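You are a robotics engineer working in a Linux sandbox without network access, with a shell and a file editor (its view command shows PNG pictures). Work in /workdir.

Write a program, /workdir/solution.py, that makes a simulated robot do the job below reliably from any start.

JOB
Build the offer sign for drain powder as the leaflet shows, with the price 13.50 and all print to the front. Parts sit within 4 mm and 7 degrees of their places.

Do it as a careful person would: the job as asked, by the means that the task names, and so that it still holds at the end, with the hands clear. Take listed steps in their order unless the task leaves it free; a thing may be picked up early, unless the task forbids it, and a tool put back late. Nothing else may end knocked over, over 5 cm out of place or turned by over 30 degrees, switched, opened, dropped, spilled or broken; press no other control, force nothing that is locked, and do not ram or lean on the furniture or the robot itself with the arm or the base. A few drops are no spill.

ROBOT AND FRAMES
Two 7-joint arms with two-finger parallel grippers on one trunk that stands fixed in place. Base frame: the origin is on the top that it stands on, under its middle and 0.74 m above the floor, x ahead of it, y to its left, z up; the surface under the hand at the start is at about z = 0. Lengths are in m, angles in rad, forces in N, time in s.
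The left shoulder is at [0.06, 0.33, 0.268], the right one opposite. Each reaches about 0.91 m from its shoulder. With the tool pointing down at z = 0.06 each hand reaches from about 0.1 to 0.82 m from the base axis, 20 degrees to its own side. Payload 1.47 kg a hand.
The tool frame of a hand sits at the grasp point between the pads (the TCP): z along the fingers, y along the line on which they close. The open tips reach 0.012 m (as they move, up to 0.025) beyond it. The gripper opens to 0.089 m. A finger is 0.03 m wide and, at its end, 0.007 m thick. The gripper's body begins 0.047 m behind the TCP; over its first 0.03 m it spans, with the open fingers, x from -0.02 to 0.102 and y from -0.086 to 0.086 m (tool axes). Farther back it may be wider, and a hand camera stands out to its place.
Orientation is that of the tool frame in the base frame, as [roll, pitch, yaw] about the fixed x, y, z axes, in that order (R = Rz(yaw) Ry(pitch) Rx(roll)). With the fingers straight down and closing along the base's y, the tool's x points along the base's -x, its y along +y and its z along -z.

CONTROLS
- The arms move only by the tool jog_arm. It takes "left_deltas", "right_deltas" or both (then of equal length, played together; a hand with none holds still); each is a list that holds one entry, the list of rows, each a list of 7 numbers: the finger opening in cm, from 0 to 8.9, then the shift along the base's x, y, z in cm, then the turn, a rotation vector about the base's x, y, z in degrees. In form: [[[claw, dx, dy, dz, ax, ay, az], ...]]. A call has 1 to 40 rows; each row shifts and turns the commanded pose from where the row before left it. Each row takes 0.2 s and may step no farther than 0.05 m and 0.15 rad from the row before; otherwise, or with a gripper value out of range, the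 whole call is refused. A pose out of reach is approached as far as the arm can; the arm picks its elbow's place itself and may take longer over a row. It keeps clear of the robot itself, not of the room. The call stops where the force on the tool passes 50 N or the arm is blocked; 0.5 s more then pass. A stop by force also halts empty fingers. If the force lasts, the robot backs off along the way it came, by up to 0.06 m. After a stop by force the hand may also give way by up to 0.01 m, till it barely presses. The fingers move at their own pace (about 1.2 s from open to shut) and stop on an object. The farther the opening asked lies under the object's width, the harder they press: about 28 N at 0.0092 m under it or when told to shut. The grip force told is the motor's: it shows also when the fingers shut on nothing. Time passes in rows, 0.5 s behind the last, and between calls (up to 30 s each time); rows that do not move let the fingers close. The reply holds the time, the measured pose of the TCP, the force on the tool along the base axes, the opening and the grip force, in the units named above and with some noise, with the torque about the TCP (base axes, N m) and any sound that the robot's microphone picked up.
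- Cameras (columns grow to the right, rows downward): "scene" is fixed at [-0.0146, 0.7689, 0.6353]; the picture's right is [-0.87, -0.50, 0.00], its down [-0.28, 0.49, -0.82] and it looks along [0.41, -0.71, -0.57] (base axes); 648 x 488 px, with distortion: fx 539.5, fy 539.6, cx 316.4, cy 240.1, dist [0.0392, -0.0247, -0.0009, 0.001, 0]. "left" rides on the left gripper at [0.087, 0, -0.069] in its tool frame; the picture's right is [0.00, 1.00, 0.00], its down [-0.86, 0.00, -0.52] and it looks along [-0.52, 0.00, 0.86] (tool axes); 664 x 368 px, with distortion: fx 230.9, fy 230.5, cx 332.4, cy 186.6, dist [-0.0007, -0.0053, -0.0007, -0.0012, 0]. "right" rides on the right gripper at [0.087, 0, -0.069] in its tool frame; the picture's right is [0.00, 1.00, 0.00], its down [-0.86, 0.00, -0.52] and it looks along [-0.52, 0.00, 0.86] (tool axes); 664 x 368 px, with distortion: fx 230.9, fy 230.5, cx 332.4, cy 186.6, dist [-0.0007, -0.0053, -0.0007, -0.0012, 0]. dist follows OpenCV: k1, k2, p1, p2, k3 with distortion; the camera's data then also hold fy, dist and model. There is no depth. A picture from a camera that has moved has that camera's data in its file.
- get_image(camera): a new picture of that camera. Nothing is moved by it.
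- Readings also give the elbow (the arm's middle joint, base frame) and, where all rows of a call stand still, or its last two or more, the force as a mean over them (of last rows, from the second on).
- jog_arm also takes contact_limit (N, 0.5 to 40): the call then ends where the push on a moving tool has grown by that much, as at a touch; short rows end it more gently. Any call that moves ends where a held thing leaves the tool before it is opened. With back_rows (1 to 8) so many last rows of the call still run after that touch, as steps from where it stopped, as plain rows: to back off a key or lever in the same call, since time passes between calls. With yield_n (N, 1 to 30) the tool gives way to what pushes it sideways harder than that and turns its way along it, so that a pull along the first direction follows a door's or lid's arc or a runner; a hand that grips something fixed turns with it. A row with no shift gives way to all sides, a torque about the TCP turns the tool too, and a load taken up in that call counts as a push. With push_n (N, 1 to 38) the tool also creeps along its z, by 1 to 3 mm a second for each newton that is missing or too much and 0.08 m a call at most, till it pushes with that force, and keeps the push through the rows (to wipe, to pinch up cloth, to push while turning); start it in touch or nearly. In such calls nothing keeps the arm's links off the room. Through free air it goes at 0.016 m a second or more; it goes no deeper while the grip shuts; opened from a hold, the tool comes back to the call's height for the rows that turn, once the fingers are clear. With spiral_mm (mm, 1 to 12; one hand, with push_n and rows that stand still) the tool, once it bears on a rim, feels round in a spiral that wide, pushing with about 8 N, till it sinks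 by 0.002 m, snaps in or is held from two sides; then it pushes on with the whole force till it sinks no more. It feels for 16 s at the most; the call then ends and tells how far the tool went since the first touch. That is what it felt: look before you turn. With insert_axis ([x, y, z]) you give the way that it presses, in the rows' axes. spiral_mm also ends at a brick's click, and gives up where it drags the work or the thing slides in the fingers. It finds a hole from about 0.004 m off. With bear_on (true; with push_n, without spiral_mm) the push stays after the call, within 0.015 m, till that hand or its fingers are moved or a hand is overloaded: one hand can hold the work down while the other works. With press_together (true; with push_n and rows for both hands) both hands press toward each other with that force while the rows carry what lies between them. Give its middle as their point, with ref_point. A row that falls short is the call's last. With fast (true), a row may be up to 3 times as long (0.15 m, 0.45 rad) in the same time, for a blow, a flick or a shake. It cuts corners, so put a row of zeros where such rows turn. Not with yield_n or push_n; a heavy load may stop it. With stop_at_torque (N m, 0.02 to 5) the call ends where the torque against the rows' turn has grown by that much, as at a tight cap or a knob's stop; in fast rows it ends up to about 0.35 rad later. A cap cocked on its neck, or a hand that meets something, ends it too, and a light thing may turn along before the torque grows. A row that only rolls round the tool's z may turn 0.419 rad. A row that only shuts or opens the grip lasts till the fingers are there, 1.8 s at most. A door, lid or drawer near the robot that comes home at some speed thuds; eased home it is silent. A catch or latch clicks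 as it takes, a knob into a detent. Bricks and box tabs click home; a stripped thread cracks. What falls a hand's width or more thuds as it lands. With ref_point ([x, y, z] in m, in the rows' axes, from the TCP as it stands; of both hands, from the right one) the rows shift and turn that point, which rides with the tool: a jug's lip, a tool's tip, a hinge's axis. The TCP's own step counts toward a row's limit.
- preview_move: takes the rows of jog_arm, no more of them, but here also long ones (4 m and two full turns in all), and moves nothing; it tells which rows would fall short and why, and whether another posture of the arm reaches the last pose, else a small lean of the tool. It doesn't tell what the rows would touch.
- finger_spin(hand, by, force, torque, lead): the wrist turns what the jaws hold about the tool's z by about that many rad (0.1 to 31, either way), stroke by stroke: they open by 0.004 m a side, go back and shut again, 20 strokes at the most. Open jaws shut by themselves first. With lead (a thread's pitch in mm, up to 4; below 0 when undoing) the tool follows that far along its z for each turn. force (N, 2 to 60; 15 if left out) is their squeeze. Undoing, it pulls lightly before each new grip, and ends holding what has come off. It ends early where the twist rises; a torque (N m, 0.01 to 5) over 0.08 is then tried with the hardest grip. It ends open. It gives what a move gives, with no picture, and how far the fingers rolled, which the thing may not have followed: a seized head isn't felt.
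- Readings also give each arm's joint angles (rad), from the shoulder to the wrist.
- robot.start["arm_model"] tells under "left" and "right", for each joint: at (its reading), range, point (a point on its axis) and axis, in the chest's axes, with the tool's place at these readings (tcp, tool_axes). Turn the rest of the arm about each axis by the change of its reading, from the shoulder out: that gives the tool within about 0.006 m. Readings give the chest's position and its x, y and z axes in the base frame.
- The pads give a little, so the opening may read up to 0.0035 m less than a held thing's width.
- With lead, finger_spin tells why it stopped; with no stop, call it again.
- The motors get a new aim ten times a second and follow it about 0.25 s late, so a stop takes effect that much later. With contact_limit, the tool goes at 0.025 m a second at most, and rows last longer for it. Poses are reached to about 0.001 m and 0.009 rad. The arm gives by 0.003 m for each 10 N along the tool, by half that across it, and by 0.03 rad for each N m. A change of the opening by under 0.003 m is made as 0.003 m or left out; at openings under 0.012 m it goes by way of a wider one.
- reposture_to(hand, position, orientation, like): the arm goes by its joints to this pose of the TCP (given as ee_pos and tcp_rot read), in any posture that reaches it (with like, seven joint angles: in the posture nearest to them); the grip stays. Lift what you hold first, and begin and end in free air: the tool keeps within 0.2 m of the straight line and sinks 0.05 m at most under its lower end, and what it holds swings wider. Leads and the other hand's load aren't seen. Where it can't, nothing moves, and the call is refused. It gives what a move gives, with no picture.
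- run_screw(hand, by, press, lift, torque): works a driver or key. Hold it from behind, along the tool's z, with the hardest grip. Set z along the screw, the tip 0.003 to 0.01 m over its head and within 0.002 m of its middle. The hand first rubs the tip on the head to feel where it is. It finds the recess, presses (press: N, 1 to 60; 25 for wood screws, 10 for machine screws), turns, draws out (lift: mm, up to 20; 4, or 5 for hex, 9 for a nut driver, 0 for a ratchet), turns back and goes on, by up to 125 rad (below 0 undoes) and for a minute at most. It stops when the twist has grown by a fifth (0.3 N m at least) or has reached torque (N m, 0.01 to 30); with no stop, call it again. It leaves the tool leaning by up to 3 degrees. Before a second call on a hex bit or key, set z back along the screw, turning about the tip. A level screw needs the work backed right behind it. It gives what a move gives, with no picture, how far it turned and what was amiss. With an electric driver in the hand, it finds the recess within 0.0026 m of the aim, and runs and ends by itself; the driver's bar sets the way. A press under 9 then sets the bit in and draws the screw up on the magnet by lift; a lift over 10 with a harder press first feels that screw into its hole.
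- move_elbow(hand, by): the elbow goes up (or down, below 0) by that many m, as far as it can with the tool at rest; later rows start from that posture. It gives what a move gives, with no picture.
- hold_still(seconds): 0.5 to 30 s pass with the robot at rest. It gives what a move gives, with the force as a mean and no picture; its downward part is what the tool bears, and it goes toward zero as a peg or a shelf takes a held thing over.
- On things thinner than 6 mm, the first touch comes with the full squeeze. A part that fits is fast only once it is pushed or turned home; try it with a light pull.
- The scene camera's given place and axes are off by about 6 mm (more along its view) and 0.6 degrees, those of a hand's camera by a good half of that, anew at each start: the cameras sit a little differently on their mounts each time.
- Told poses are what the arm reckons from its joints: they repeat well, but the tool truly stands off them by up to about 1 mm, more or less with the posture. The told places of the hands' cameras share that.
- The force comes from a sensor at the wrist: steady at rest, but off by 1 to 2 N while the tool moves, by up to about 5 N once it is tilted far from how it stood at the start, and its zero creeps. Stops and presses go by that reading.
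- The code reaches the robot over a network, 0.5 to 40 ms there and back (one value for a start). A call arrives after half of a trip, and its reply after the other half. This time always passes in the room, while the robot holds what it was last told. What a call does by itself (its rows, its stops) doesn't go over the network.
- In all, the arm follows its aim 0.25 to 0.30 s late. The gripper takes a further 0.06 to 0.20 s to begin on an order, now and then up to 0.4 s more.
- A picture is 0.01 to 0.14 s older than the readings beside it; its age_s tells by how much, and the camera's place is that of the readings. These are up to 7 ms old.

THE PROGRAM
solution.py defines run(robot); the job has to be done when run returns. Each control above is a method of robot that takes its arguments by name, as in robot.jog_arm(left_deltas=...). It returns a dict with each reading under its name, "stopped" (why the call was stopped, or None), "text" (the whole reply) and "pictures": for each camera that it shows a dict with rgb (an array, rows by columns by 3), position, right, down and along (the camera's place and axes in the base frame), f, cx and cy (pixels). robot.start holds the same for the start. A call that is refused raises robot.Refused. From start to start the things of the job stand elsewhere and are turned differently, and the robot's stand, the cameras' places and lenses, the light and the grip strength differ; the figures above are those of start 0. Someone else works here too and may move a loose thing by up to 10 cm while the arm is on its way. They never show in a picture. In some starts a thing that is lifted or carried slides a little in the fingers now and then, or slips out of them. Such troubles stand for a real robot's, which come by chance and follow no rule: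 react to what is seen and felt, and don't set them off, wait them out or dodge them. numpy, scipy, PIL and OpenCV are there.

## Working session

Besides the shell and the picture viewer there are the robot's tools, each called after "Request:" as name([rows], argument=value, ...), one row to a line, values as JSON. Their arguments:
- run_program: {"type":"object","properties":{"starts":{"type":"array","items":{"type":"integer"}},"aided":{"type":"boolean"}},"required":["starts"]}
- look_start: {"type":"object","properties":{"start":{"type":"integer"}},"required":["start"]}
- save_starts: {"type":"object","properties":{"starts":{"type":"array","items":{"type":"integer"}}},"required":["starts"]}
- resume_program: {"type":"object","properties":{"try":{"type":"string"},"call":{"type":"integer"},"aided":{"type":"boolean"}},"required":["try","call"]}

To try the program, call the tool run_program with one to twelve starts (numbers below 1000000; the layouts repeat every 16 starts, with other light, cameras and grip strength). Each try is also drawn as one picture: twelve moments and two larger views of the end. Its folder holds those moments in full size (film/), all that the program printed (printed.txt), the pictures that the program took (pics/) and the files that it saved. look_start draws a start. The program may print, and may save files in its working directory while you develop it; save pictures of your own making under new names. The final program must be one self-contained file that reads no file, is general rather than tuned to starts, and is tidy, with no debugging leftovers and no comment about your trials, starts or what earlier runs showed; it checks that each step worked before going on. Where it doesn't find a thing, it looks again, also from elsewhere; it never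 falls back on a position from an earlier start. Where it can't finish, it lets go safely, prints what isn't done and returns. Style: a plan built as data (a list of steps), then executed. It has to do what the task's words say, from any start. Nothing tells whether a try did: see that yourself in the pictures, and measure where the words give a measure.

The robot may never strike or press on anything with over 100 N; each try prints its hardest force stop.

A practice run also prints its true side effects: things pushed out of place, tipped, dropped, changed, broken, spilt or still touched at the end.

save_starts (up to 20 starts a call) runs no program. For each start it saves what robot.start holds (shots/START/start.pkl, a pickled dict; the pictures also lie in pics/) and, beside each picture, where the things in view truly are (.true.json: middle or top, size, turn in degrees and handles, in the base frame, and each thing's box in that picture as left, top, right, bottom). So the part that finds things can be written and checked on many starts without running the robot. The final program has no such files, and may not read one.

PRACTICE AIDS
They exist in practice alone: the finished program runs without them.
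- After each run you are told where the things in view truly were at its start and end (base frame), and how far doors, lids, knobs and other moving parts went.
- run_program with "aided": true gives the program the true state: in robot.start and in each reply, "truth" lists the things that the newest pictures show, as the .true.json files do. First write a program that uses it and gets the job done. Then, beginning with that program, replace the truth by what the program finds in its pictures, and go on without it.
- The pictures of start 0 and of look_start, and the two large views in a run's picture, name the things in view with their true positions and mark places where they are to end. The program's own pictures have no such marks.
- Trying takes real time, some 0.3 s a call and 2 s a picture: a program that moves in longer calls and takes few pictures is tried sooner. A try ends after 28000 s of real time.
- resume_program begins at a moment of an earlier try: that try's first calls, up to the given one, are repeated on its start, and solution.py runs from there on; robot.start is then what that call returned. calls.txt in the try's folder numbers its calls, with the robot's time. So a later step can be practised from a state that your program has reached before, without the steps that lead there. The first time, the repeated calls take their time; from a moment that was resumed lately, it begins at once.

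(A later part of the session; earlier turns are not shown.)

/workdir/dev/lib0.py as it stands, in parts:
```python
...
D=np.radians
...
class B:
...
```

View /workdir/a.png

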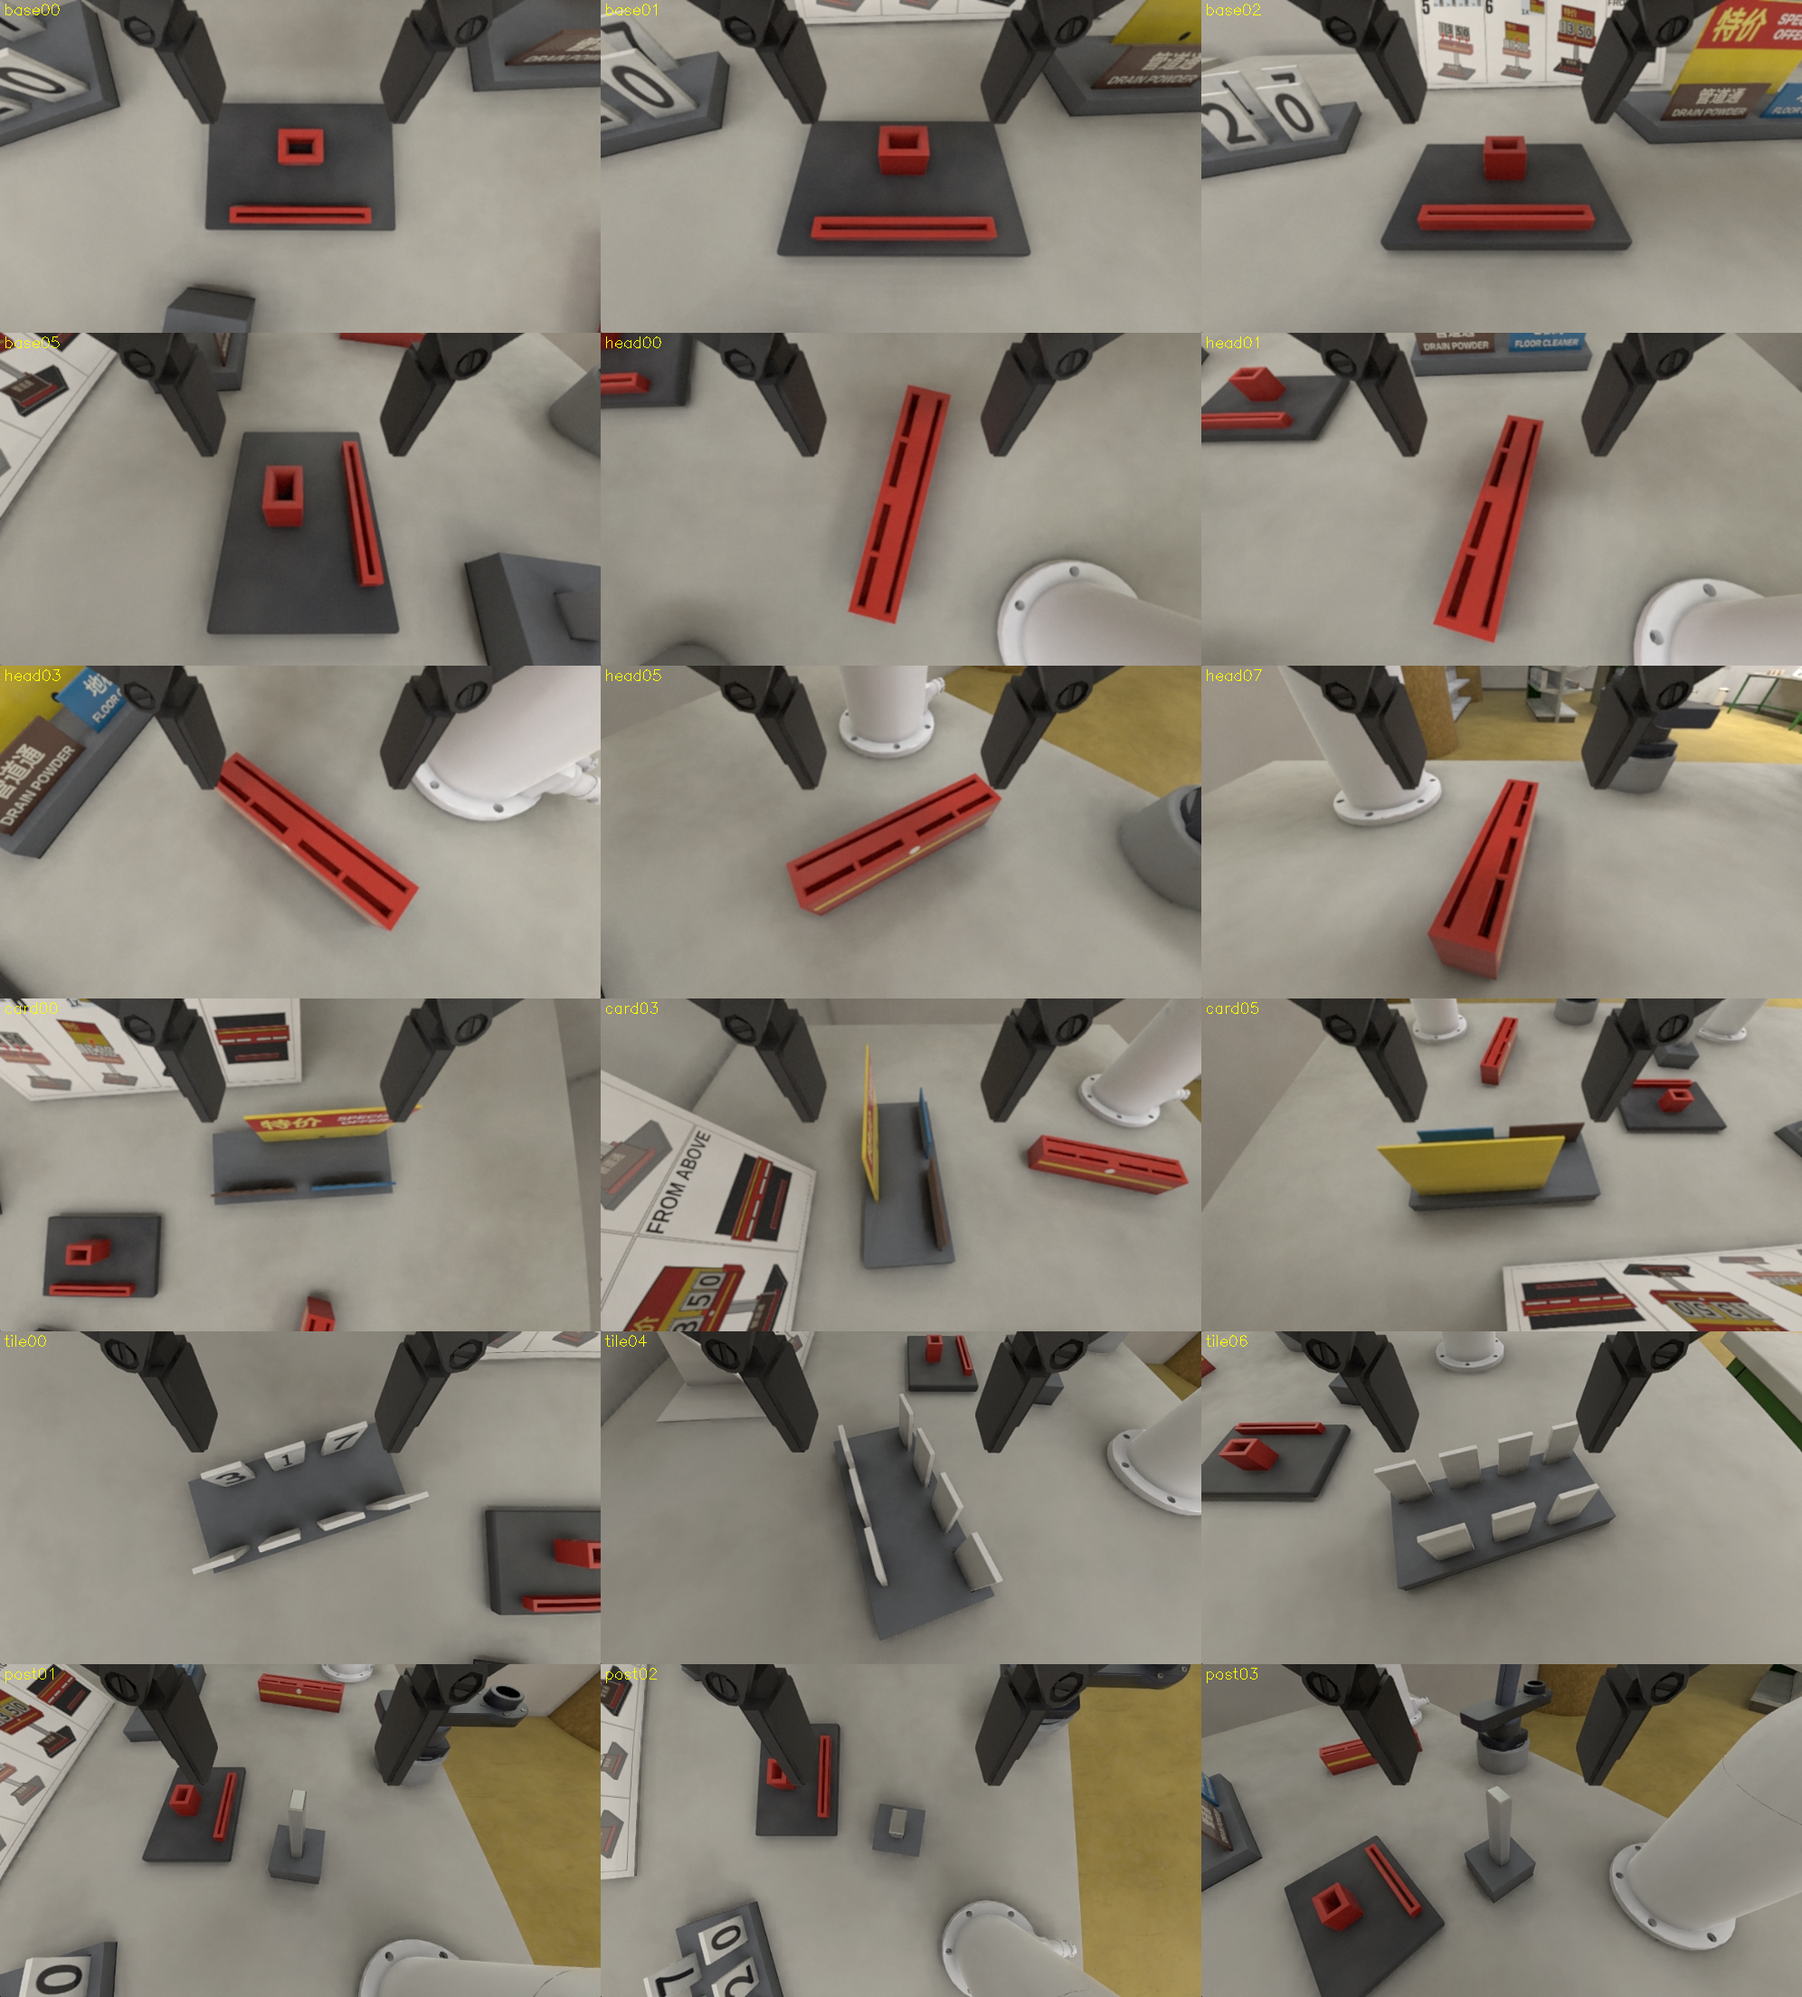

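```bash
cd /workdir; cat > dev/vis0.py <<'E'
import numpy as np, cv2, pickle
from scipy.spatial.transform import Rotation as Rot
from scipy.optimize import least_squares
from scipy.ndimage import map_coordinates
def rv(v): return Rot.from_rotvec(v).as_matrix()
def Rz(a): return rv([0,0,a])
class Shot:
    def __init__(s,f):
        d=pickle.load(open(f,'rb')); p=d['pic']; s.pic=p; s.name=f
        s.rgb=p['rgb']; s.img=cv2.GaussianBlur(p['rgb'].astype(np.float32),(0,0),0.6)
        s.R=Rot.from_matrix(np.array([p['right'],p['down'],p['along']]).T).as_matrix(); s.p=np.array(p['position'])
    def pose(s,m): return s.p+s.R@m[:3], s.R@rv(m[3:6])
    def proj(s,P,m=np.zeros(6)):
        p,R=s.pose(m); c=(P-p)@R; x=c[...,0]/c[...,2]; y=c[...,1]/c[...,2]
        k1,k2,p1,p2,k3=s.pic['dist']; r=x*x+y*y; g=1+k1*r+k2*r*r
        fs=1+(m[6] if len(m)>6 else 0)
        return np.stack([fs*s.pic['f']*(x*g+2*p1*x*y+p2*(r+2*x*x))+s.pic['cx'], fs*s.pic['fy']*(y*g+p1*(r+2*y*y)+2*p2*x*y)+s.pic['cy']],-1)
def rect(s,o,u,v,ur,vr,res,m=np.zeros(6)):
    a,b=np.meshgrid(np.arange(*ur,res),np.arange(vr[1],vr[0],-res))
    P=np.array(o)+a[...,None]*np.array(u)+b[...,None]*np.array(v)
    uv=s.proj(P,m).astype(np.float32)
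    im=cv2.remap(s.rgb,uv[...,0],uv[...,1],cv2.INTER_CUBIC)
    return (255*(im/255.)**0.7).astype(np.uint8)[:,:,::-1].copy()
E
cat > dev/t1.py <<'E'
import sys; sys.path.insert(0,'dev')
from vis0 import *
d='runs/005_start12/'
ims=[]
for f,(x0,y0,x1,y1) in [('base00',(230,110,430,260)),('base01',(230,110,430,260)),('head00',(230,50,430,200)),('head07',(230,200,430,350)),('post01',(230,110,430,260)),('tile04',(250,140,450,290))]:
    im=Shot(d+f+'.pkl').rgb[::-1,::-1][y0:y1,x0:x1,::-1]
    ims.append(cv2.resize((255*(im/255.)**0.7).astype(np.uint8),None,fx=3.2,fy=3.2,interpolation=cv2.INTER_CUBIC))
cv2.imwrite('a.png',np.vstack([np.hstack(ims[:3]),np.hstack(ims[3:])]))
E
python3 dev/t1.py
```

```text
(no output)
```

View /workdir/a.png

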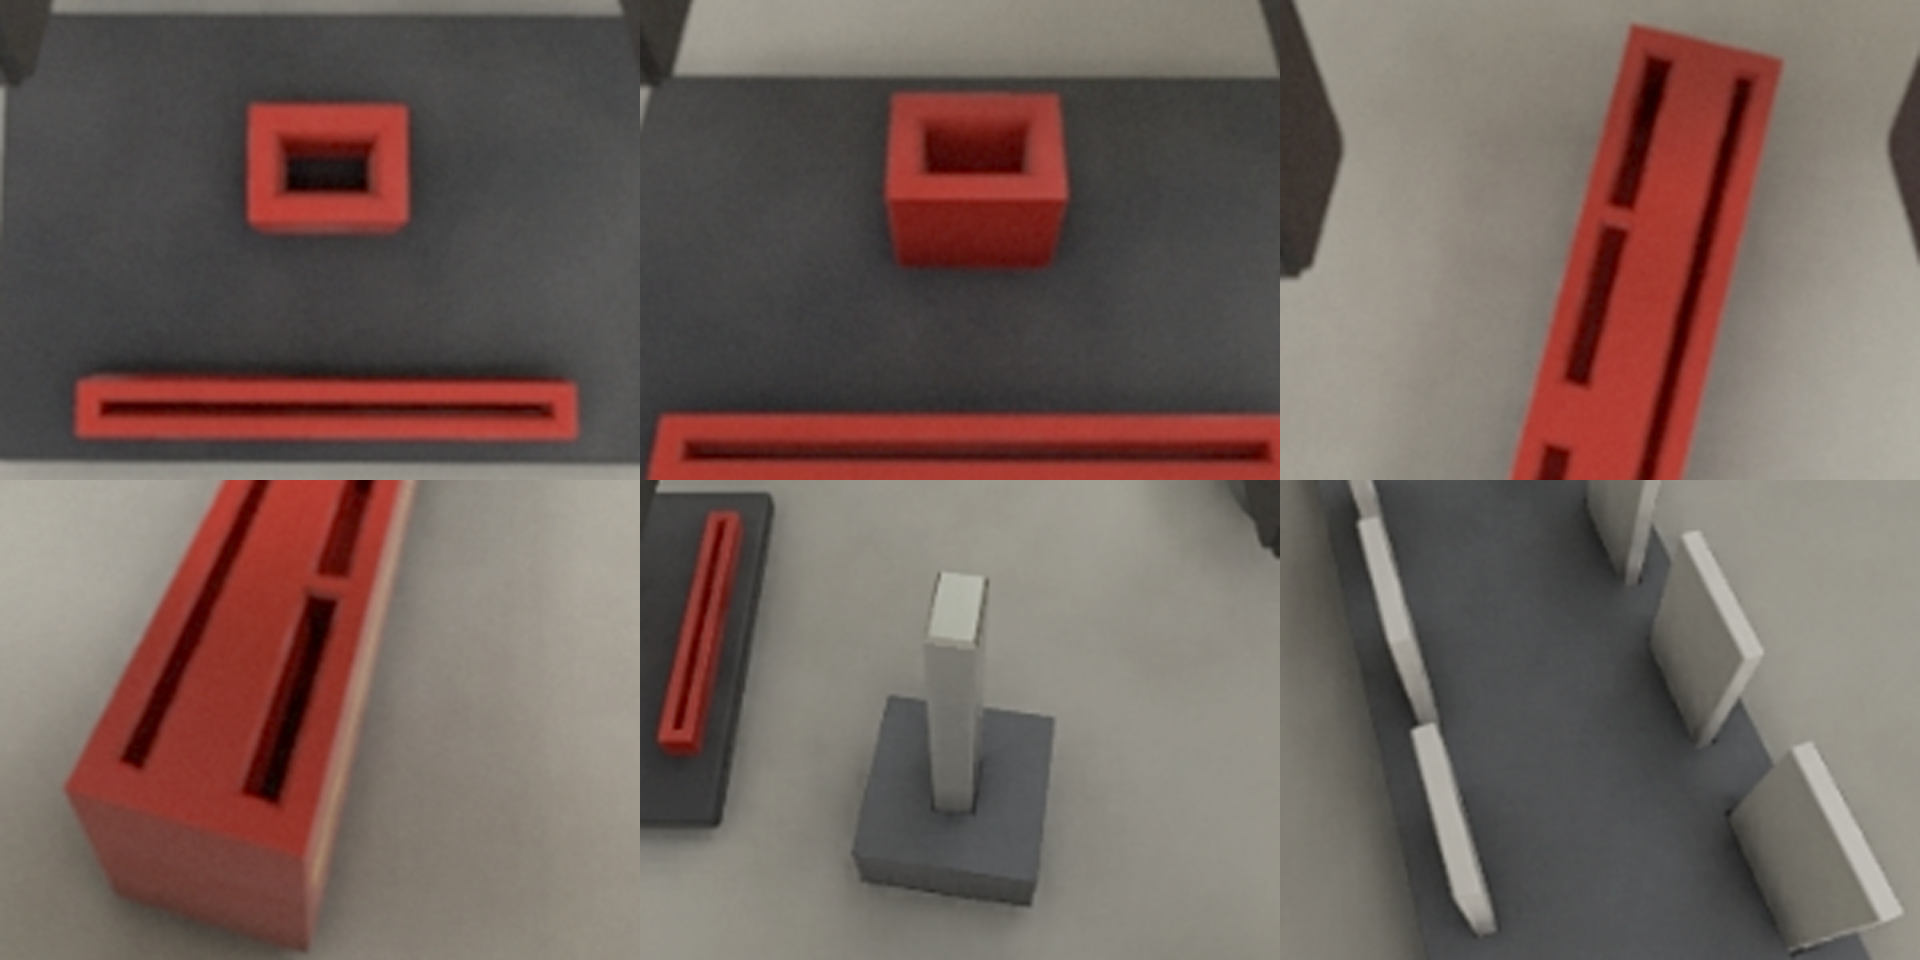

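```bash
cd /workdir; cat >> dev/vis0.py <<'E'
# ---- parametric edge fit
def box_edges(cx,cy,sx,sy,z0,z1,trim=0.002):
    """edges: (a,b,n1,n2)"""
    E=[];X=np.eye(3)
    for sg in(-1,1):
        for z,nz in((z1,1),(z0,-1)):
            E.append(([cx-sx/2,cy+sg*sy/2,z],[cx+sx/2,cy+sg*sy/2,z],sg*X[1],nz*X[2]))
            E.append(([cx+sg*sx/2,cy-sy/2,z],[cx+sg*sx/2,cy+sy/2,z],sg*X[0],nz*X[2]))
        for s2 in(-1,1):
            E.append(([cx+sg*sx/2,cy+s2*sy/2,z0],[cx+sg*sx/2,cy+s2*sy/2,z1],sg*X[0],s2*X[1]))
    return E
def slot_edges(cx,cy,sx,sy,z):
    up=np.array([0,0,1.]);E=[]
    for sg in(-1,1):
        E.append(([cx-sx/2,cy+sg*sy/2,z],[cx+sx/2,cy+sg*sy/2,z],up,up))
        E.append(([cx+sg*sx/2,cy-sy/2,z],[cx+sg*sx/2,cy+sy/2,z],up,up))
    return E
def hidden(P,c,boxes):
    h=np.zeros(len(P),bool); d=c-P
    for cx,cy,sx,sy,z0,z1 in boxes:
        lo=np.array([cx-sx/2,cy-sy/2,z0])+2e-4;hi=np.array([cx+sx/2,cy+sy/2,z1])-2e-4
        with np.errstate(all='ignore'):
            t0=(lo-P)/d;t1=(hi-P)/d
        a=np.minimum(t0,t1).max(1);b=np.maximum(t0,t1).min(1)
        h|=(a<b)&(b>0)&(a<1)
    return h
FM=np.zeros((368,664),np.uint8)
for sg in(-1,1):
    cv2.fillPoly(FM,[np.array([[332+sg*a,b] for a,b in[(78,275),(93,228),(120,228),(170,310),(260,350),(260,368),(90,368)]])],1)
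FM[345:]=1
def build(model,par):
    boxes,slots=model(par); E=[]
    for b in boxes:E+=box_edges(*b)
    for s in slots:E+=slot_edges(*s)
    return [np.array([e[i] for e in E],float) for i in range(4)],boxes
def measure(s,m,model,par,rng):
    (A,B,N1,N2),boxes=build(model,par); R=Rz(par['yaw']); o=np.array([par['x'],par['y'],par['z']])
    c=(s.pose(m)[0]-o)@R
    ua,ub=s.proj(A@R.T+o,m),s.proj(B@R.T+o,m); L=np.linalg.norm(ub-ua,axis=1)
    ei=[];t=[]
    for i in range(len(A)):
        v=c-(A[i]+B[i])/2;v/=np.linalg.norm(v); f1,f2=v@N1[i],v@N2[i]
        if max(f1,f2)<0.05 or L[i]<5 or L[i]>900: continue
        n=max(1,int((L[i]-5)/3)); ei+=[i]*n; t+=list(((np.arange(n)+.5)/n*(L[i]-5)+2.5)/L[i])
    ei=np.array(ei);t=np.array(t); P=A[ei]+(B-A)[ei]*t[:,None]
    u=s.proj(P@R.T+o,m); tg=((ub-ua)/L[:,None])[ei]; nm=tg[:,::-1]*[1,-1]
    ok=~hidden(P,c,boxes)&(u[:,0]>5)&(u[:,0]<658)&(u[:,1]>5)&(u[:,1]<362)
    ok[ok]=FM[u[ok,1].astype(int),u[ok,0].astype(int)]==0
    ei,t,u,tg,nm=ei[ok],t[ok],u[ok],tg[ok],nm[ok]
    k=np.arange(-rng-.75,rng+.8,.25)
    q=u[:,None,None]+k[None,:,None,None]*nm[:,None,None]+np.array([-1,0,1.])[None,None,:,None]*tg[:,None,None]
    pr=np.stack([map_coordinates(s.img[...,ch],[q[...,1],q[...,0]],order=1,mode='nearest') for ch in range(3)],-1).mean(2)
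    g=np.linalg.norm(pr[:,4:]-pr[:,:-4],axis=-1); kk=k[2:-2]
    pk=(g[:,1:-1]>=g[:,2:])&(g[:,1:-1]>g[:,:-2])
    sc=np.where(pk,g[:,1:-1]*np.exp(-.5*(kk[1:-1]/(rng*.7))**2),0); j=sc.argmax(1)+1; r=np.arange(len(j))
    a,b,c2=g[r,j-1],g[r,j],g[r,j+1]; off=kk[j]+.25*.5*(a-c2)/np.minimum(a-2*b+c2,-1e-6)
    ok=(sc.max(1)>3)
    return ei[ok],t[ok],(u+off[:,None]*nm)[ok],nm[ok],np.minimum(b[ok]/15,1)
def fit(shots,model,par,free,m0,sig_m=1.,sv=(0.0005,0.001),ranges=(6,4,3,2,1.5,1.5),fixf=True):
    par=dict(par); n=len(shots); m=np.array(m0,float); dv=np.zeros((n,6)); p0=dict(par)
    for rng in ranges:
        mm=lambda m,dv,i: m+np.r_[dv[i],0]
        obs=[measure(s,mm(m,dv,i),model,par,rng) for i,s in enumerate(shots)]
        def un(x):
            p=dict(par);p.update(zip(free,x[:len(free)])); return p,x[len(free):len(free)+7],x[len(free)+7:].reshape(n,6)
        def res(x):
            p,m,dv=un(x); (A,B,_,_),_=build(model,p); R=Rz(p['yaw']); o=np.array([p['x'],p['y'],p['z']]); out=[]
            for i,(s,(ei,t,u,nm,w)) in enumerate(zip(shots,obs)):
                e=((s.proj((A[ei]+(B-A)[ei]*t[:,None])@R.T+o,mm(m,dv,i))-u)*nm).sum(1)
                c=max(.35,rng/4); out.append(w*np.sign(e)*c*np.sqrt(np.log1p((e/c)**2))/0.8)
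            out.append((m-m0)/(sig_m*np.array([.004]*3+[.007]*3+[1e-5 if fixf else .01]))); out.append((dv/np.repeat(sv,3)).ravel())
            out.append(np.array([(p[k]-p0[k])/(0.05 if k=='yaw' else 0.005) for k in free]))
            return np.concatenate(out)
        r=least_squares(res,np.r_[[par[k] for k in free],m,dv.ravel()],x_scale=1e-3,max_nfev=12)
        par,m,dv=un(r.x)
    return par,m,dv,obs
def draw(s,m,model,par,obs,sc=3,half=(110,90)):
    (A,B,_,_),_=build(model,par); R=Rz(par['yaw']); o=np.array([par['x'],par['y'],par['z']])
    ei,t,u,nm,w=obs; q=s.proj((A[ei]+(B-A)[ei]*t[:,None])@R.T+o,m)
    im=cv2.resize((255*(s.rgb[:,:,::-1]/255.)**.7).astype(np.uint8),None,fx=sc,fy=sc,interpolation=cv2.INTER_CUBIC)
    e=np.abs(((q-u)*nm).sum(1))
    for a,ee in zip(q,e): cv2.circle(im,tuple(np.round((a+.5)*sc-.5).astype(int)),1,(0,255,0) if ee<.4 else (255,0,255),-1)
    c=np.clip(((q.min(0)+q.max(0))/2).astype(int),half,np.array([664,368])-half)
    return im[(c[1]-half[1])*sc:(c[1]+half[1])*sc,(c[0]-half[0])*sc:(c[0]+half[0])*sc][::-1,::-1],np.median(e)
def show(par): print({k:round(float(np.degrees(v) if k=='yaw' else v*1000),2) for k,v in par.items()})
E
cat > dev/t2.py <<'E'
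import sys; sys.path.insert(0,'dev')
from vis0 import *
np.set_printoptions(precision=2,suppress=True,linewidth=150)
d='runs/005_start12/'
def base(p): return [(0,0,p['px'],p['py'],0,p['pz']),(0,p['sy'],p['sox'],p['soy'],p['pz'],p['sz']),(0,p['ry'],p['rox'],p['roy'],p['pz'],p['rz'])],[(0,p['sy'],p['six'],p['siy'],p['sz']),(0,p['ry'],p['rix'],p['riy'],p['rz'])]
par=dict(x=.32,y=.1,z=0,yaw=-np.pi/2,px=.16,py=.11,pz=.010,sy=.015,sox=.032,soy=.024,sz=.042,ry=-.04,rox=.112,roy=.014,rz=.020,six=.0212,siy=.0132,rix=.102,riy=.005)
for pre,n in(('base',11),('lbase',6)):
    S=[Shot(d+pre+'%02d.pkl'%i) for i in range(n)]
    if pre=='base':
        _,m,dv,obs=fit(S,lambda p:(base(p)[0][:1],[]),par,['pz'],np.zeros(7),ranges=(12,9,6,4)); print(m*1000)
        par,m,dv,obs=fit(S,lambda p:(base(p)[0],[]),par,['pz','sy','sox','soy','ry','rox','roy','rz'],m,ranges=(6,4,3,2))
    else: par,m,dv,obs=fit(S,base,par,[],np.zeros(7),ranges=(12,9,6,4))
    par,m,dv,obs=fit(S,base,par,[k for k in par if k not in('z','px','py')],m,ranges=(3,2,1.5,1.5),fixf=False)
    show(par);print(m*1000);print(dv*1000); np.save('dev/m_'+pre+'.npy',m)
    if pre=='base':
        ims=[draw(S[i],m+np.r_[dv[i],0],base,par,obs[i]) for i in(0,2,3,5,7,8)];print([e for _,e in ims]);ims=[i for i,_ in ims]
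        cv2.imwrite('a.png',np.vstack([np.hstack(ims[:3]),np.hstack(ims[3:])]))
E
time python3 dev/t2.py
```

```text
[ 1.74 -4.22  9.15  2.37  1.47  0.59 -0.  ]
{'x': 319.92, 'y': 100.71, 'z': 0.0, 'yaw': -90.4, 'px': 160.0, 'py': 110.0, 'pz': 2.49, 'sy': 12.74, 'sox': 30.36, 'soy': 26.78, 'sz': 41.45, 'ry': -40.54, 'rox': 107.22, 'roy': 11.73, 'rz': 19.01, 'six': 19.52, 'siy': 16.92, 'rix': 102.23, 'riy': 3.27}
[ 1.51 -4.74  7.32 -0.82  1.57  8.09 -2.66]
[[-0.22  2.38  0.53 -2.63 -0.33 -0.04]
 [ 0.01  0.03 -0.02  1.37  0.12 -0.05]
 [ 0.26 -0.77 -0.35  0.23  0.02 -0.11]
 [ 0.18 -0.38  0.13  0.25 -0.36 -0.79]
 [-0.8  -0.82 -1.12  0.49 -0.08 -0.6 ]
 [ 0.08 -0.23 -0.05  0.72  0.45  0.33]
 [-0.74  0.69  0.   -0.32 -0.32  0.28]
 [ 0.3  -0.8   0.01  0.32  0.3   0.42]
 [ 0.43 -0.31  0.3   0.05  0.01 -0.05]
 [ 0.21  0.8   0.51 -1.15 -0.25  0.38]
 [ 0.28 -0.59  0.07  0.69  0.42  0.37]]
[np.float64(0.31553270519916377), np.float64(0.19560697440136482), np.float64(0.15407128914602117), np.float64(0.14787659458893687), np.float64(0.25028590552101637), np.float64(0.21523806389589295)]
{'x': 320.25, 'y': 100.46, 'z': 0.0, 'yaw': -90.13, 'px': 160.0, 'py': 110.0, 'pz': 1.82, 'sy': 13.82, 'sox': 29.37, 'soy': 28.06, 'sz': 40.02, 'ry': -39.92, 'rox': 109.31, 'roy': 11.63, 'rz': 16.08, 'six': 19.69, 'siy': 17.46, 'rix': 99.74, 'riy': 3.7}
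[ -2.02  -3.62  12.2   12.07  -0.     0.51 -14.62]
[[ 0.65 -0.44 -0.29  0.49 -0.14  0.51]
 [-0.09  2.99  0.34 -2.18  0.16 -0.27]
 [-0.12 -1.06 -1.38 -0.34 -0.43 -0.14]
 [ 0.13 -0.17 -0.13  0.31  0.05  0.22]
 [-0.48 -1.45  1.91  1.6   0.58 -0.06]
 [-0.07  0.11 -0.38  0.06 -0.26 -0.38]]
real	0m21.868s
user	0m41.158s
sys	0m0.172s
```

View /workdir/a.png

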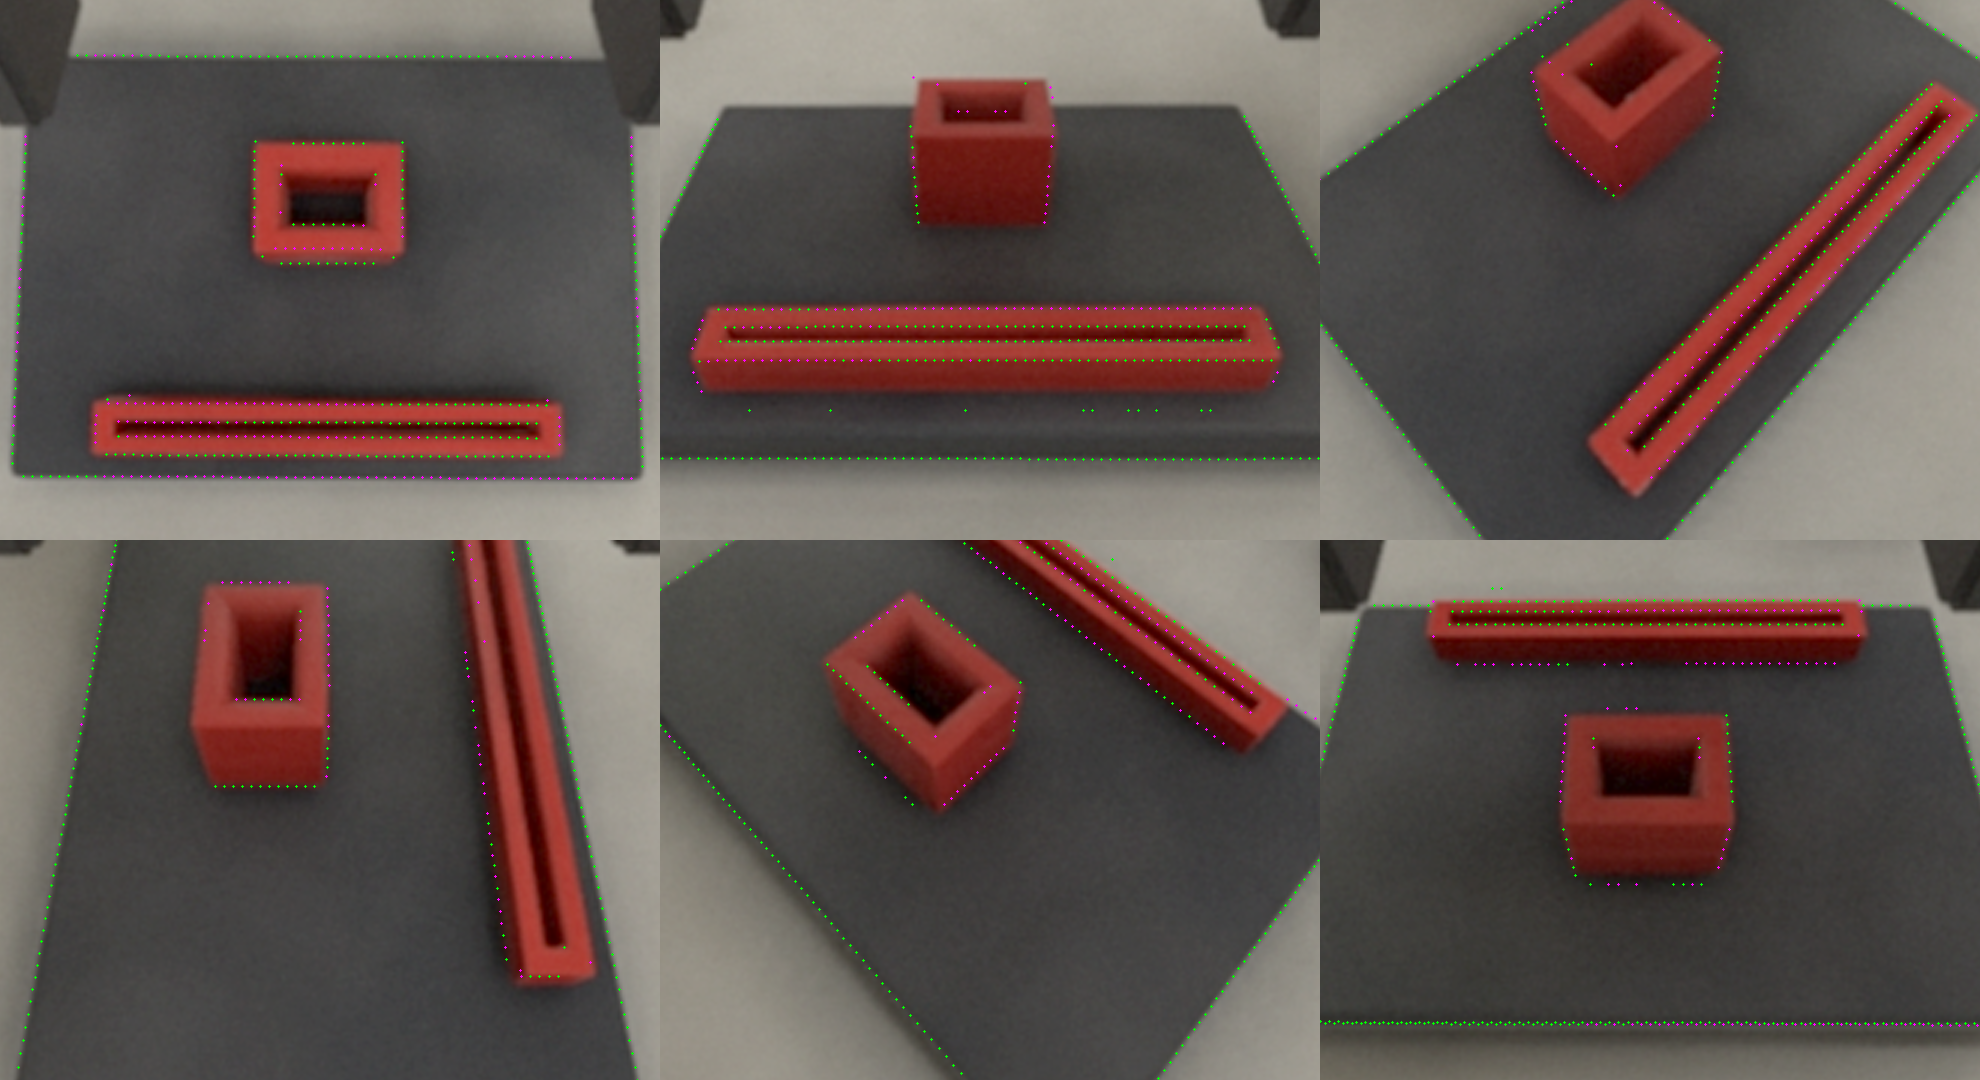

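```bash
cd /workdir; python3 - <<'E'
s=open('dev/vis0.py').read()
s=s.replace("        if max(f1,f2)<0.05 or","        if min(f1,f2)>0 and N1[i]@N2[i]<.5 and (rng>1.6 or min(f1,f2)<.25): continue\n        if max(f1,f2)<0.05 or")
open('dev/vis0.py','w').write(s)
E
export OMP_NUM_THREADS=1 OPENBLAS_NUM_THREADS=1; sed -i 's/pz=.010/pz=.012/; s/sy=.015/sy=.012/; s/rz=.020/rz=.023/' dev/t2.py; time python3 dev/t2.py
```

```text
[ 1.62 -1.73  0.6  -1.85  2.01  0.75 -0.  ]
{'x': 320.03, 'y': 100.96, 'z': 0.0, 'yaw': -90.18, 'px': 160.0, 'py': 110.0, 'pz': 9.16, 'sy': 11.99, 'sox': 32.36, 'soy': 24.34, 'sz': 38.53, 'ry': -40.45, 'rox': 111.22, 'roy': 12.08, 'rz': 21.01, 'six': 20.19, 'siy': 12.59, 'rix': 101.03, 'riy': 3.4}
[ 1.99 -2.19  1.73 -2.51  0.38  3.37 -5.73]
[[-0.25  1.11  0.5  -0.32 -0.13 -0.2 ]
 [ 0.16 -0.36 -0.25 -0.31  0.08  0.06]
 [ 0.54 -0.57 -1.13  0.47  0.13  0.09]
 [ 0.02 -0.32  0.34 -0.5   0.51  0.14]
 [-0.29  1.18  0.66 -0.27 -0.25 -0.55]
 [ 0.12 -0.15  0.18  0.64  0.11 -0.4 ]
 [-0.1   0.18 -0.48 -0.28 -0.13  0.02]
 [ 0.01 -0.29 -0.19  0.01 -0.47 -0.67]
 [ 0.06 -0.19  0.26 -0.03  0.07  0.14]
 [-0.18 -0.48 -0.43  0.16 -0.36  1.12]
 [-0.09 -0.13  0.58  0.46  0.4   0.32]]
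[np.float64(0.1919251063674009), np.float64(0.1696640364192141), np.float64(0.2068309777441693), np.float64(0.19289619293713306), np.float64(0.16325501164468326), np.float64(0.2440844554908599)]
{'x': 320.01, 'y': 100.12, 'z': 0.0, 'yaw': -90.24, 'px': 160.0, 'py': 110.0, 'pz': 9.54, 'sy': 12.27, 'sox': 32.52, 'soy': 24.2, 'sz': 38.1, 'ry': -40.48, 'rox': 111.19, 'roy': 12.06, 'rz': 20.68, 'six': 20.77, 'siy': 13.06, 'rix': 101.71, 'riy': 3.74}
[-1.94 -2.68  2.6   0.11 -1.46  2.42 -3.28]
[[ 0.23 -0.44  0.06 -0.44  0.06  0.87]
 [-0.08  0.96  0.32 -0.43 -0.01 -0.48]
 [-0.11  0.11  0.27  0.02 -0.31 -0.21]
 [ 0.19 -0.41 -0.48  0.43  0.11  0.05]
 [-0.27 -0.25 -0.15 -0.31 -0.27 -0.48]
 [ 0.04  0.02 -0.    0.67  0.42  0.27]]
real	0m15.618s
user	0m15.461s
sys	0m0.152s
```

```bash
cd /workdir; export OMP_NUM_THREADS=1 OPENBLAS_NUM_THREADS=1; cat > dev/t3.py <<'E'
import sys; sys.path.insert(0,'dev')
from vis0 import *
np.set_printoptions(precision=2,suppress=True,linewidth=150)
d='runs/005_start12/'
def base(p): return [(0,0,p['px'],p['py'],p['p0'],p['pz']),(0,p['sy'],p['sox'],p['soy'],p['fz'],p['sz']),(0,p['ry'],p['rox'],p['roy'],p['fz'],p['rz'])],[(0,p['sy'],p['six'],p['siy'],p['sz']),(0,p['ry'],p['rix'],p['riy'],p['rz'])]
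P=dict(x=.32,y=.1005,z=0,yaw=-np.pi/2,px=.16,py=.11,p0=0,fz=.0095,pz=.0095,sy=.012,sox=.0324,soy=.0243,sz=.0385,ry=-.0405,rox=.1112,roy=.012,rz=.021,six=.0205,siy=.0128,rix=.1012,riy=.0036)
for gam in (1,2.2):
  for pre,n in(('base',11),('lbase',6)):
    S=[Shot(d+pre+'%02d.pkl'%i) for i in range(n)]
    for s in S: s.img=cv2.GaussianBlur((120*(s.rgb/120.)**gam).astype(np.float32),(0,0),0.6)
    m=np.load('dev/m_'+pre+'.npy'); m[6]=0
    par,m,dv,obs=fit(S,base,P,[k for k in P if k not in('z',)],m,ranges=(2,1.5,1.5,1.5),fixf=True)
    show(par);print(m*1000, dv.std(0)*1000, np.mean([draw(S[i],m+np.r_[dv[i],0],base,par,obs[i])[1] for i in range(n)]))
s=Shot(d+'base01.pkl'); print(s.rgb[120:150,332].T[:,:]); print(s.rgb[::-1,::-1][205:212,225:240,0])
E
python3 dev/t3.py
```

```text
{'x': 319.9, 'y': 100.92, 'z': 0.0, 'yaw': -90.23, 'px': 158.51, 'py': 108.61, 'p0': 2.94, 'fz': 13.65, 'pz': 11.34, 'sy': 11.88, 'sox': 32.07, 'soy': 24.1, 'sz': 40.66, 'ry': -39.91, 'rox': 109.84, 'roy': 12.04, 'rz': 23.48, 'six': 20.03, 'siy': 12.41, 'rix': 99.92, 'riy': 3.36}
[ 2.08 -1.13  0.72 -1.96 -0.48  3.94 -0.  ] [0.22 0.35 0.35 0.3  0.25 0.48] 0.15995767670153857
{'x': 320.03, 'y': 99.87, 'z': 0.0, 'yaw': -90.2, 'px': 159.29, 'py': 109.22, 'p0': 5.08, 'fz': 13.47, 'pz': 11.0, 'sy': 12.07, 'sox': 32.04, 'soy': 24.0, 'sz': 40.19, 'ry': -40.02, 'rox': 110.18, 'roy': 12.07, 'rz': 23.0, 'six': 20.78, 'siy': 12.86, 'rix': 100.76, 'riy': 3.7}
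[-1.84 -1.47  1.98  1.46 -1.72  1.56  0.  ] [0.14 0.2  0.12 0.44 0.25 0.41] 0.1528734941591135
{'x': 319.93, 'y': 100.94, 'z': 0.0, 'yaw': -90.18, 'px': 159.91, 'py': 109.75, 'p0': 3.0, 'fz': 13.26, 'pz': 10.9, 'sy': 11.88, 'sox': 31.71, 'soy': 23.64, 'sz': 40.48, 'ry': -40.09, 'rox': 109.86, 'roy': 11.66, 'rz': 23.36, 'six': 20.8, 'siy': 13.15, 'rix': 101.02, 'riy': 4.11}
[ 2.07 -0.85  0.07  0.42 -0.18  3.29 -0.  ] [0.21 0.33 0.33 0.42 0.3  0.68] 0.152293506940005
{'x': 319.98, 'y': 99.9, 'z': 0.0, 'yaw': -90.29, 'px': 159.23, 'py': 109.24, 'p0': 4.64, 'fz': 14.47, 'pz': 11.35, 'sy': 12.0, 'sox': 31.79, 'soy': 23.7, 'sz': 40.35, 'ry': -39.98, 'rox': 109.87, 'roy': 11.7, 'rz': 23.2, 'six': 21.31, 'siy': 13.25, 'rix': 100.89, 'riy': 4.09}
[-1.75 -1.19  1.96  2.48 -2.35  2.97  0.  ] [0.16 0.22 0.15 0.39 0.3  0.34] 0.1748541746509352
[[112 130 139 141 141 141 134 110  70  38  29  23  22  24  27  26  27  29  30  31  32  32  33  35  35  34  34  32  34  34]
 [ 29  33  34  31  30  31  35  32  22  17  21  22  22  23  25  25  26  27  28  29  30  30  31  31  31  31  31  30  31  32]
 [ 25  28  27  24  23  24  28  28  20  16  22  22  22  24  25  25  26  27  30  29  29  29  30  32  33  32  32  31  31  32]]
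[[39 39 37 39 39 38 38 37 38 37 38 39 39 38 38]
 [40 38 38 37 38 38 38 38 38 37 37 38 38 37 37]
 [40 39 37 35 36 38 38 38 37 37 37 37 37 37 37]
 [40 39 38 37 37 37 37 37 37 37 37 37 36 35 36]
 [38 37 37 37 37 36 37 37 38 38 36 37 35 35 36]
 [38 38 36 37 38 38 37 36 39 37 36 37 38 37 37]
 [38 37 37 36 37 38 36 36 37 39 36 36 37 37 36]]
```

```bash
cd /workdir; export OMP_NUM_THREADS=1 OPENBLAS_NUM_THREADS=1; cat > dev/t4.py <<'E'
import sys; sys.path.insert(0,'dev')
from vis0 import *
np.set_printoptions(precision=2,suppress=True,linewidth=150)
d='runs/005_start12/'; D=np.radians
mr=np.array([2.08,-1.13,.72,-1.96,-.48,3.94,0])/1000; ml=np.array([-1.84,-1.47,1.98,1.46,-1.72,1.56,0])/1000
IM=[]
def go(pre,idx,model,P,m,free1,showi,half=(110,90)):
    S=[Shot(d+pre+'%02d.pkl'%i) for i in idx]
    par,m1,dv,obs=fit(S,model,P,free1,m,sig_m=.02,ranges=(4,3,2))
    par,m1,dv,obs=fit(S,model,par,[k for k in P if k not in('z',)],m,sig_m=.02,ranges=(3,2,1.5,1.5))
    show(par);print(dv.std(0)*1000, np.mean([draw(S[i],m+np.r_[dv[i],0],model,par,obs[i])[1] for i in range(len(S))]))
    for i in showi: IM.append(draw(S[i],m+np.r_[dv[i],0],model,par,obs[i])[0])
def head(p): return [(0,0,p['lx'],p['ly'],p['z0'],p['z1'])],[(0,p['cy'],p['cx'],p['cw'],p['z1'])]+[(sg*p[k],p['ty'],p['tx'],p['tw'],p['z1']) for sg in(-1,1) for k in('a','b')]
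go('head',range(9),head,dict(x=.175,y=-.185,z=0,yaw=D(166),lx=.172,ly=.034,z0=0,z1=.04,cy=.009,cx=.161,cw=.004,a=.024,b=.063,ty=-.009,tx=.035,tw=.006),mr,['x','y','yaw'],[0,5])
def card(p): return [(0,0,p['lx'],p['ly'],p['z0'],p['z1']),(p['ox'],p['oy'],p['ow'],p['ot'],p['z1'],p['oz'])]+[(sg*p['cx'],p['cy'],p['cw'],p['ct'],p['z1'],p['cz']) for sg in(-1,1)],[]
go('card',range(6),card,dict(x=.449,y=-.182,z=0,yaw=D(-86),lx=.245,ly=.1,z0=0,z1=.022,ox=.03,oy=.035,ow=.16,ot=.003,oz=.129,cx=.06,cy=-.035,cw=.1,ct=.003,cz=.062),mr,['x','y','yaw'],[1,3])
def tile(p): return [(0,0,p['lx'],p['ly'],p['z0'],p['z1'])]+[(k*p['pitch'],p['ty']*(1 if k in(-1,0,1) else -1),p['tw'],p['tt'],p['z1'],p['tz']) for k in(-1,0,1,-1.5,-.5,.5,1.5)],[]
go('tile',range(7),tile,dict(x=.389,y=.387,z=0,yaw=D(-72),lx=.215,ly=.1,z0=0,z1=.018,pitch=.054,ty=.035,tw=.034,tt=.005,tz=.071),ml,['x','y','yaw'],[1])
def post(p): return [(0,0,p['lx'],p['ly'],p['z0'],p['z1']),(0,0,p['px'],p['py'],p['z1'],p['pz'])],[]
go('post',range(5),post,dict(x=.18,y=.173,z=0,yaw=D(-99),lx=.06,ly=.06,z0=0,z1=.03,px=.02,py=.012,pz=.126),ml,['x','y','yaw'],[3])
cv2.imwrite('a.png',np.vstack([np.hstack(IM[:3]),np.hstack(IM[3:])]))
E
python3 dev/t4.py
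```

```text
{'x': 174.77, 'y': -183.9, 'z': 0.0, 'yaw': 165.4, 'lx': 171.36, 'ly': 33.83, 'z0': -0.5, 'z1': 38.79, 'cy': 9.66, 'cx': 159.91, 'cw': 3.57, 'a': 23.84, 'b': 62.56, 'ty': -9.18, 'tx': 34.35, 'tw': 5.43}
[0.13 0.16 0.25 0.21 0.14 0.45] 0.139955435860244
{'x': 449.17, 'y': -181.11, 'z': 0.0, 'yaw': -86.67, 'lx': 244.68, 'ly': 99.92, 'z0': -2.51, 'z1': 20.3, 'ox': 29.62, 'oy': 34.45, 'ow': 158.81, 'ot': 3.44, 'oz': 127.67, 'cx': 60.06, 'cy': -34.93, 'cw': 98.74, 'ct': 3.48, 'cz': 59.25}
[0.13 0.24 0.2  0.42 0.52 0.5 ] 0.20938803914906282
{'x': 389.23, 'y': 386.98, 'z': 0.0, 'yaw': -71.87, 'lx': 214.98, 'ly': 99.95, 'z0': -1.41, 'z1': 16.4, 'pitch': 53.99, 'ty': 34.99, 'tw': 33.65, 'tt': 4.87, 'tz': 69.73}
[0.28 0.19 0.2  0.88 0.59 0.62] 0.1668046519535851
{'x': 179.65, 'y': 172.61, 'z': 0.0, 'yaw': -98.95, 'lx': 59.81, 'ly': 59.77, 'z0': -2.4, 'z1': 28.88, 'px': 20.08, 'py': 11.98, 'pz': 123.69}
[0.19 0.17 0.1  0.19 0.18 0.08] 0.1694931187327801
```

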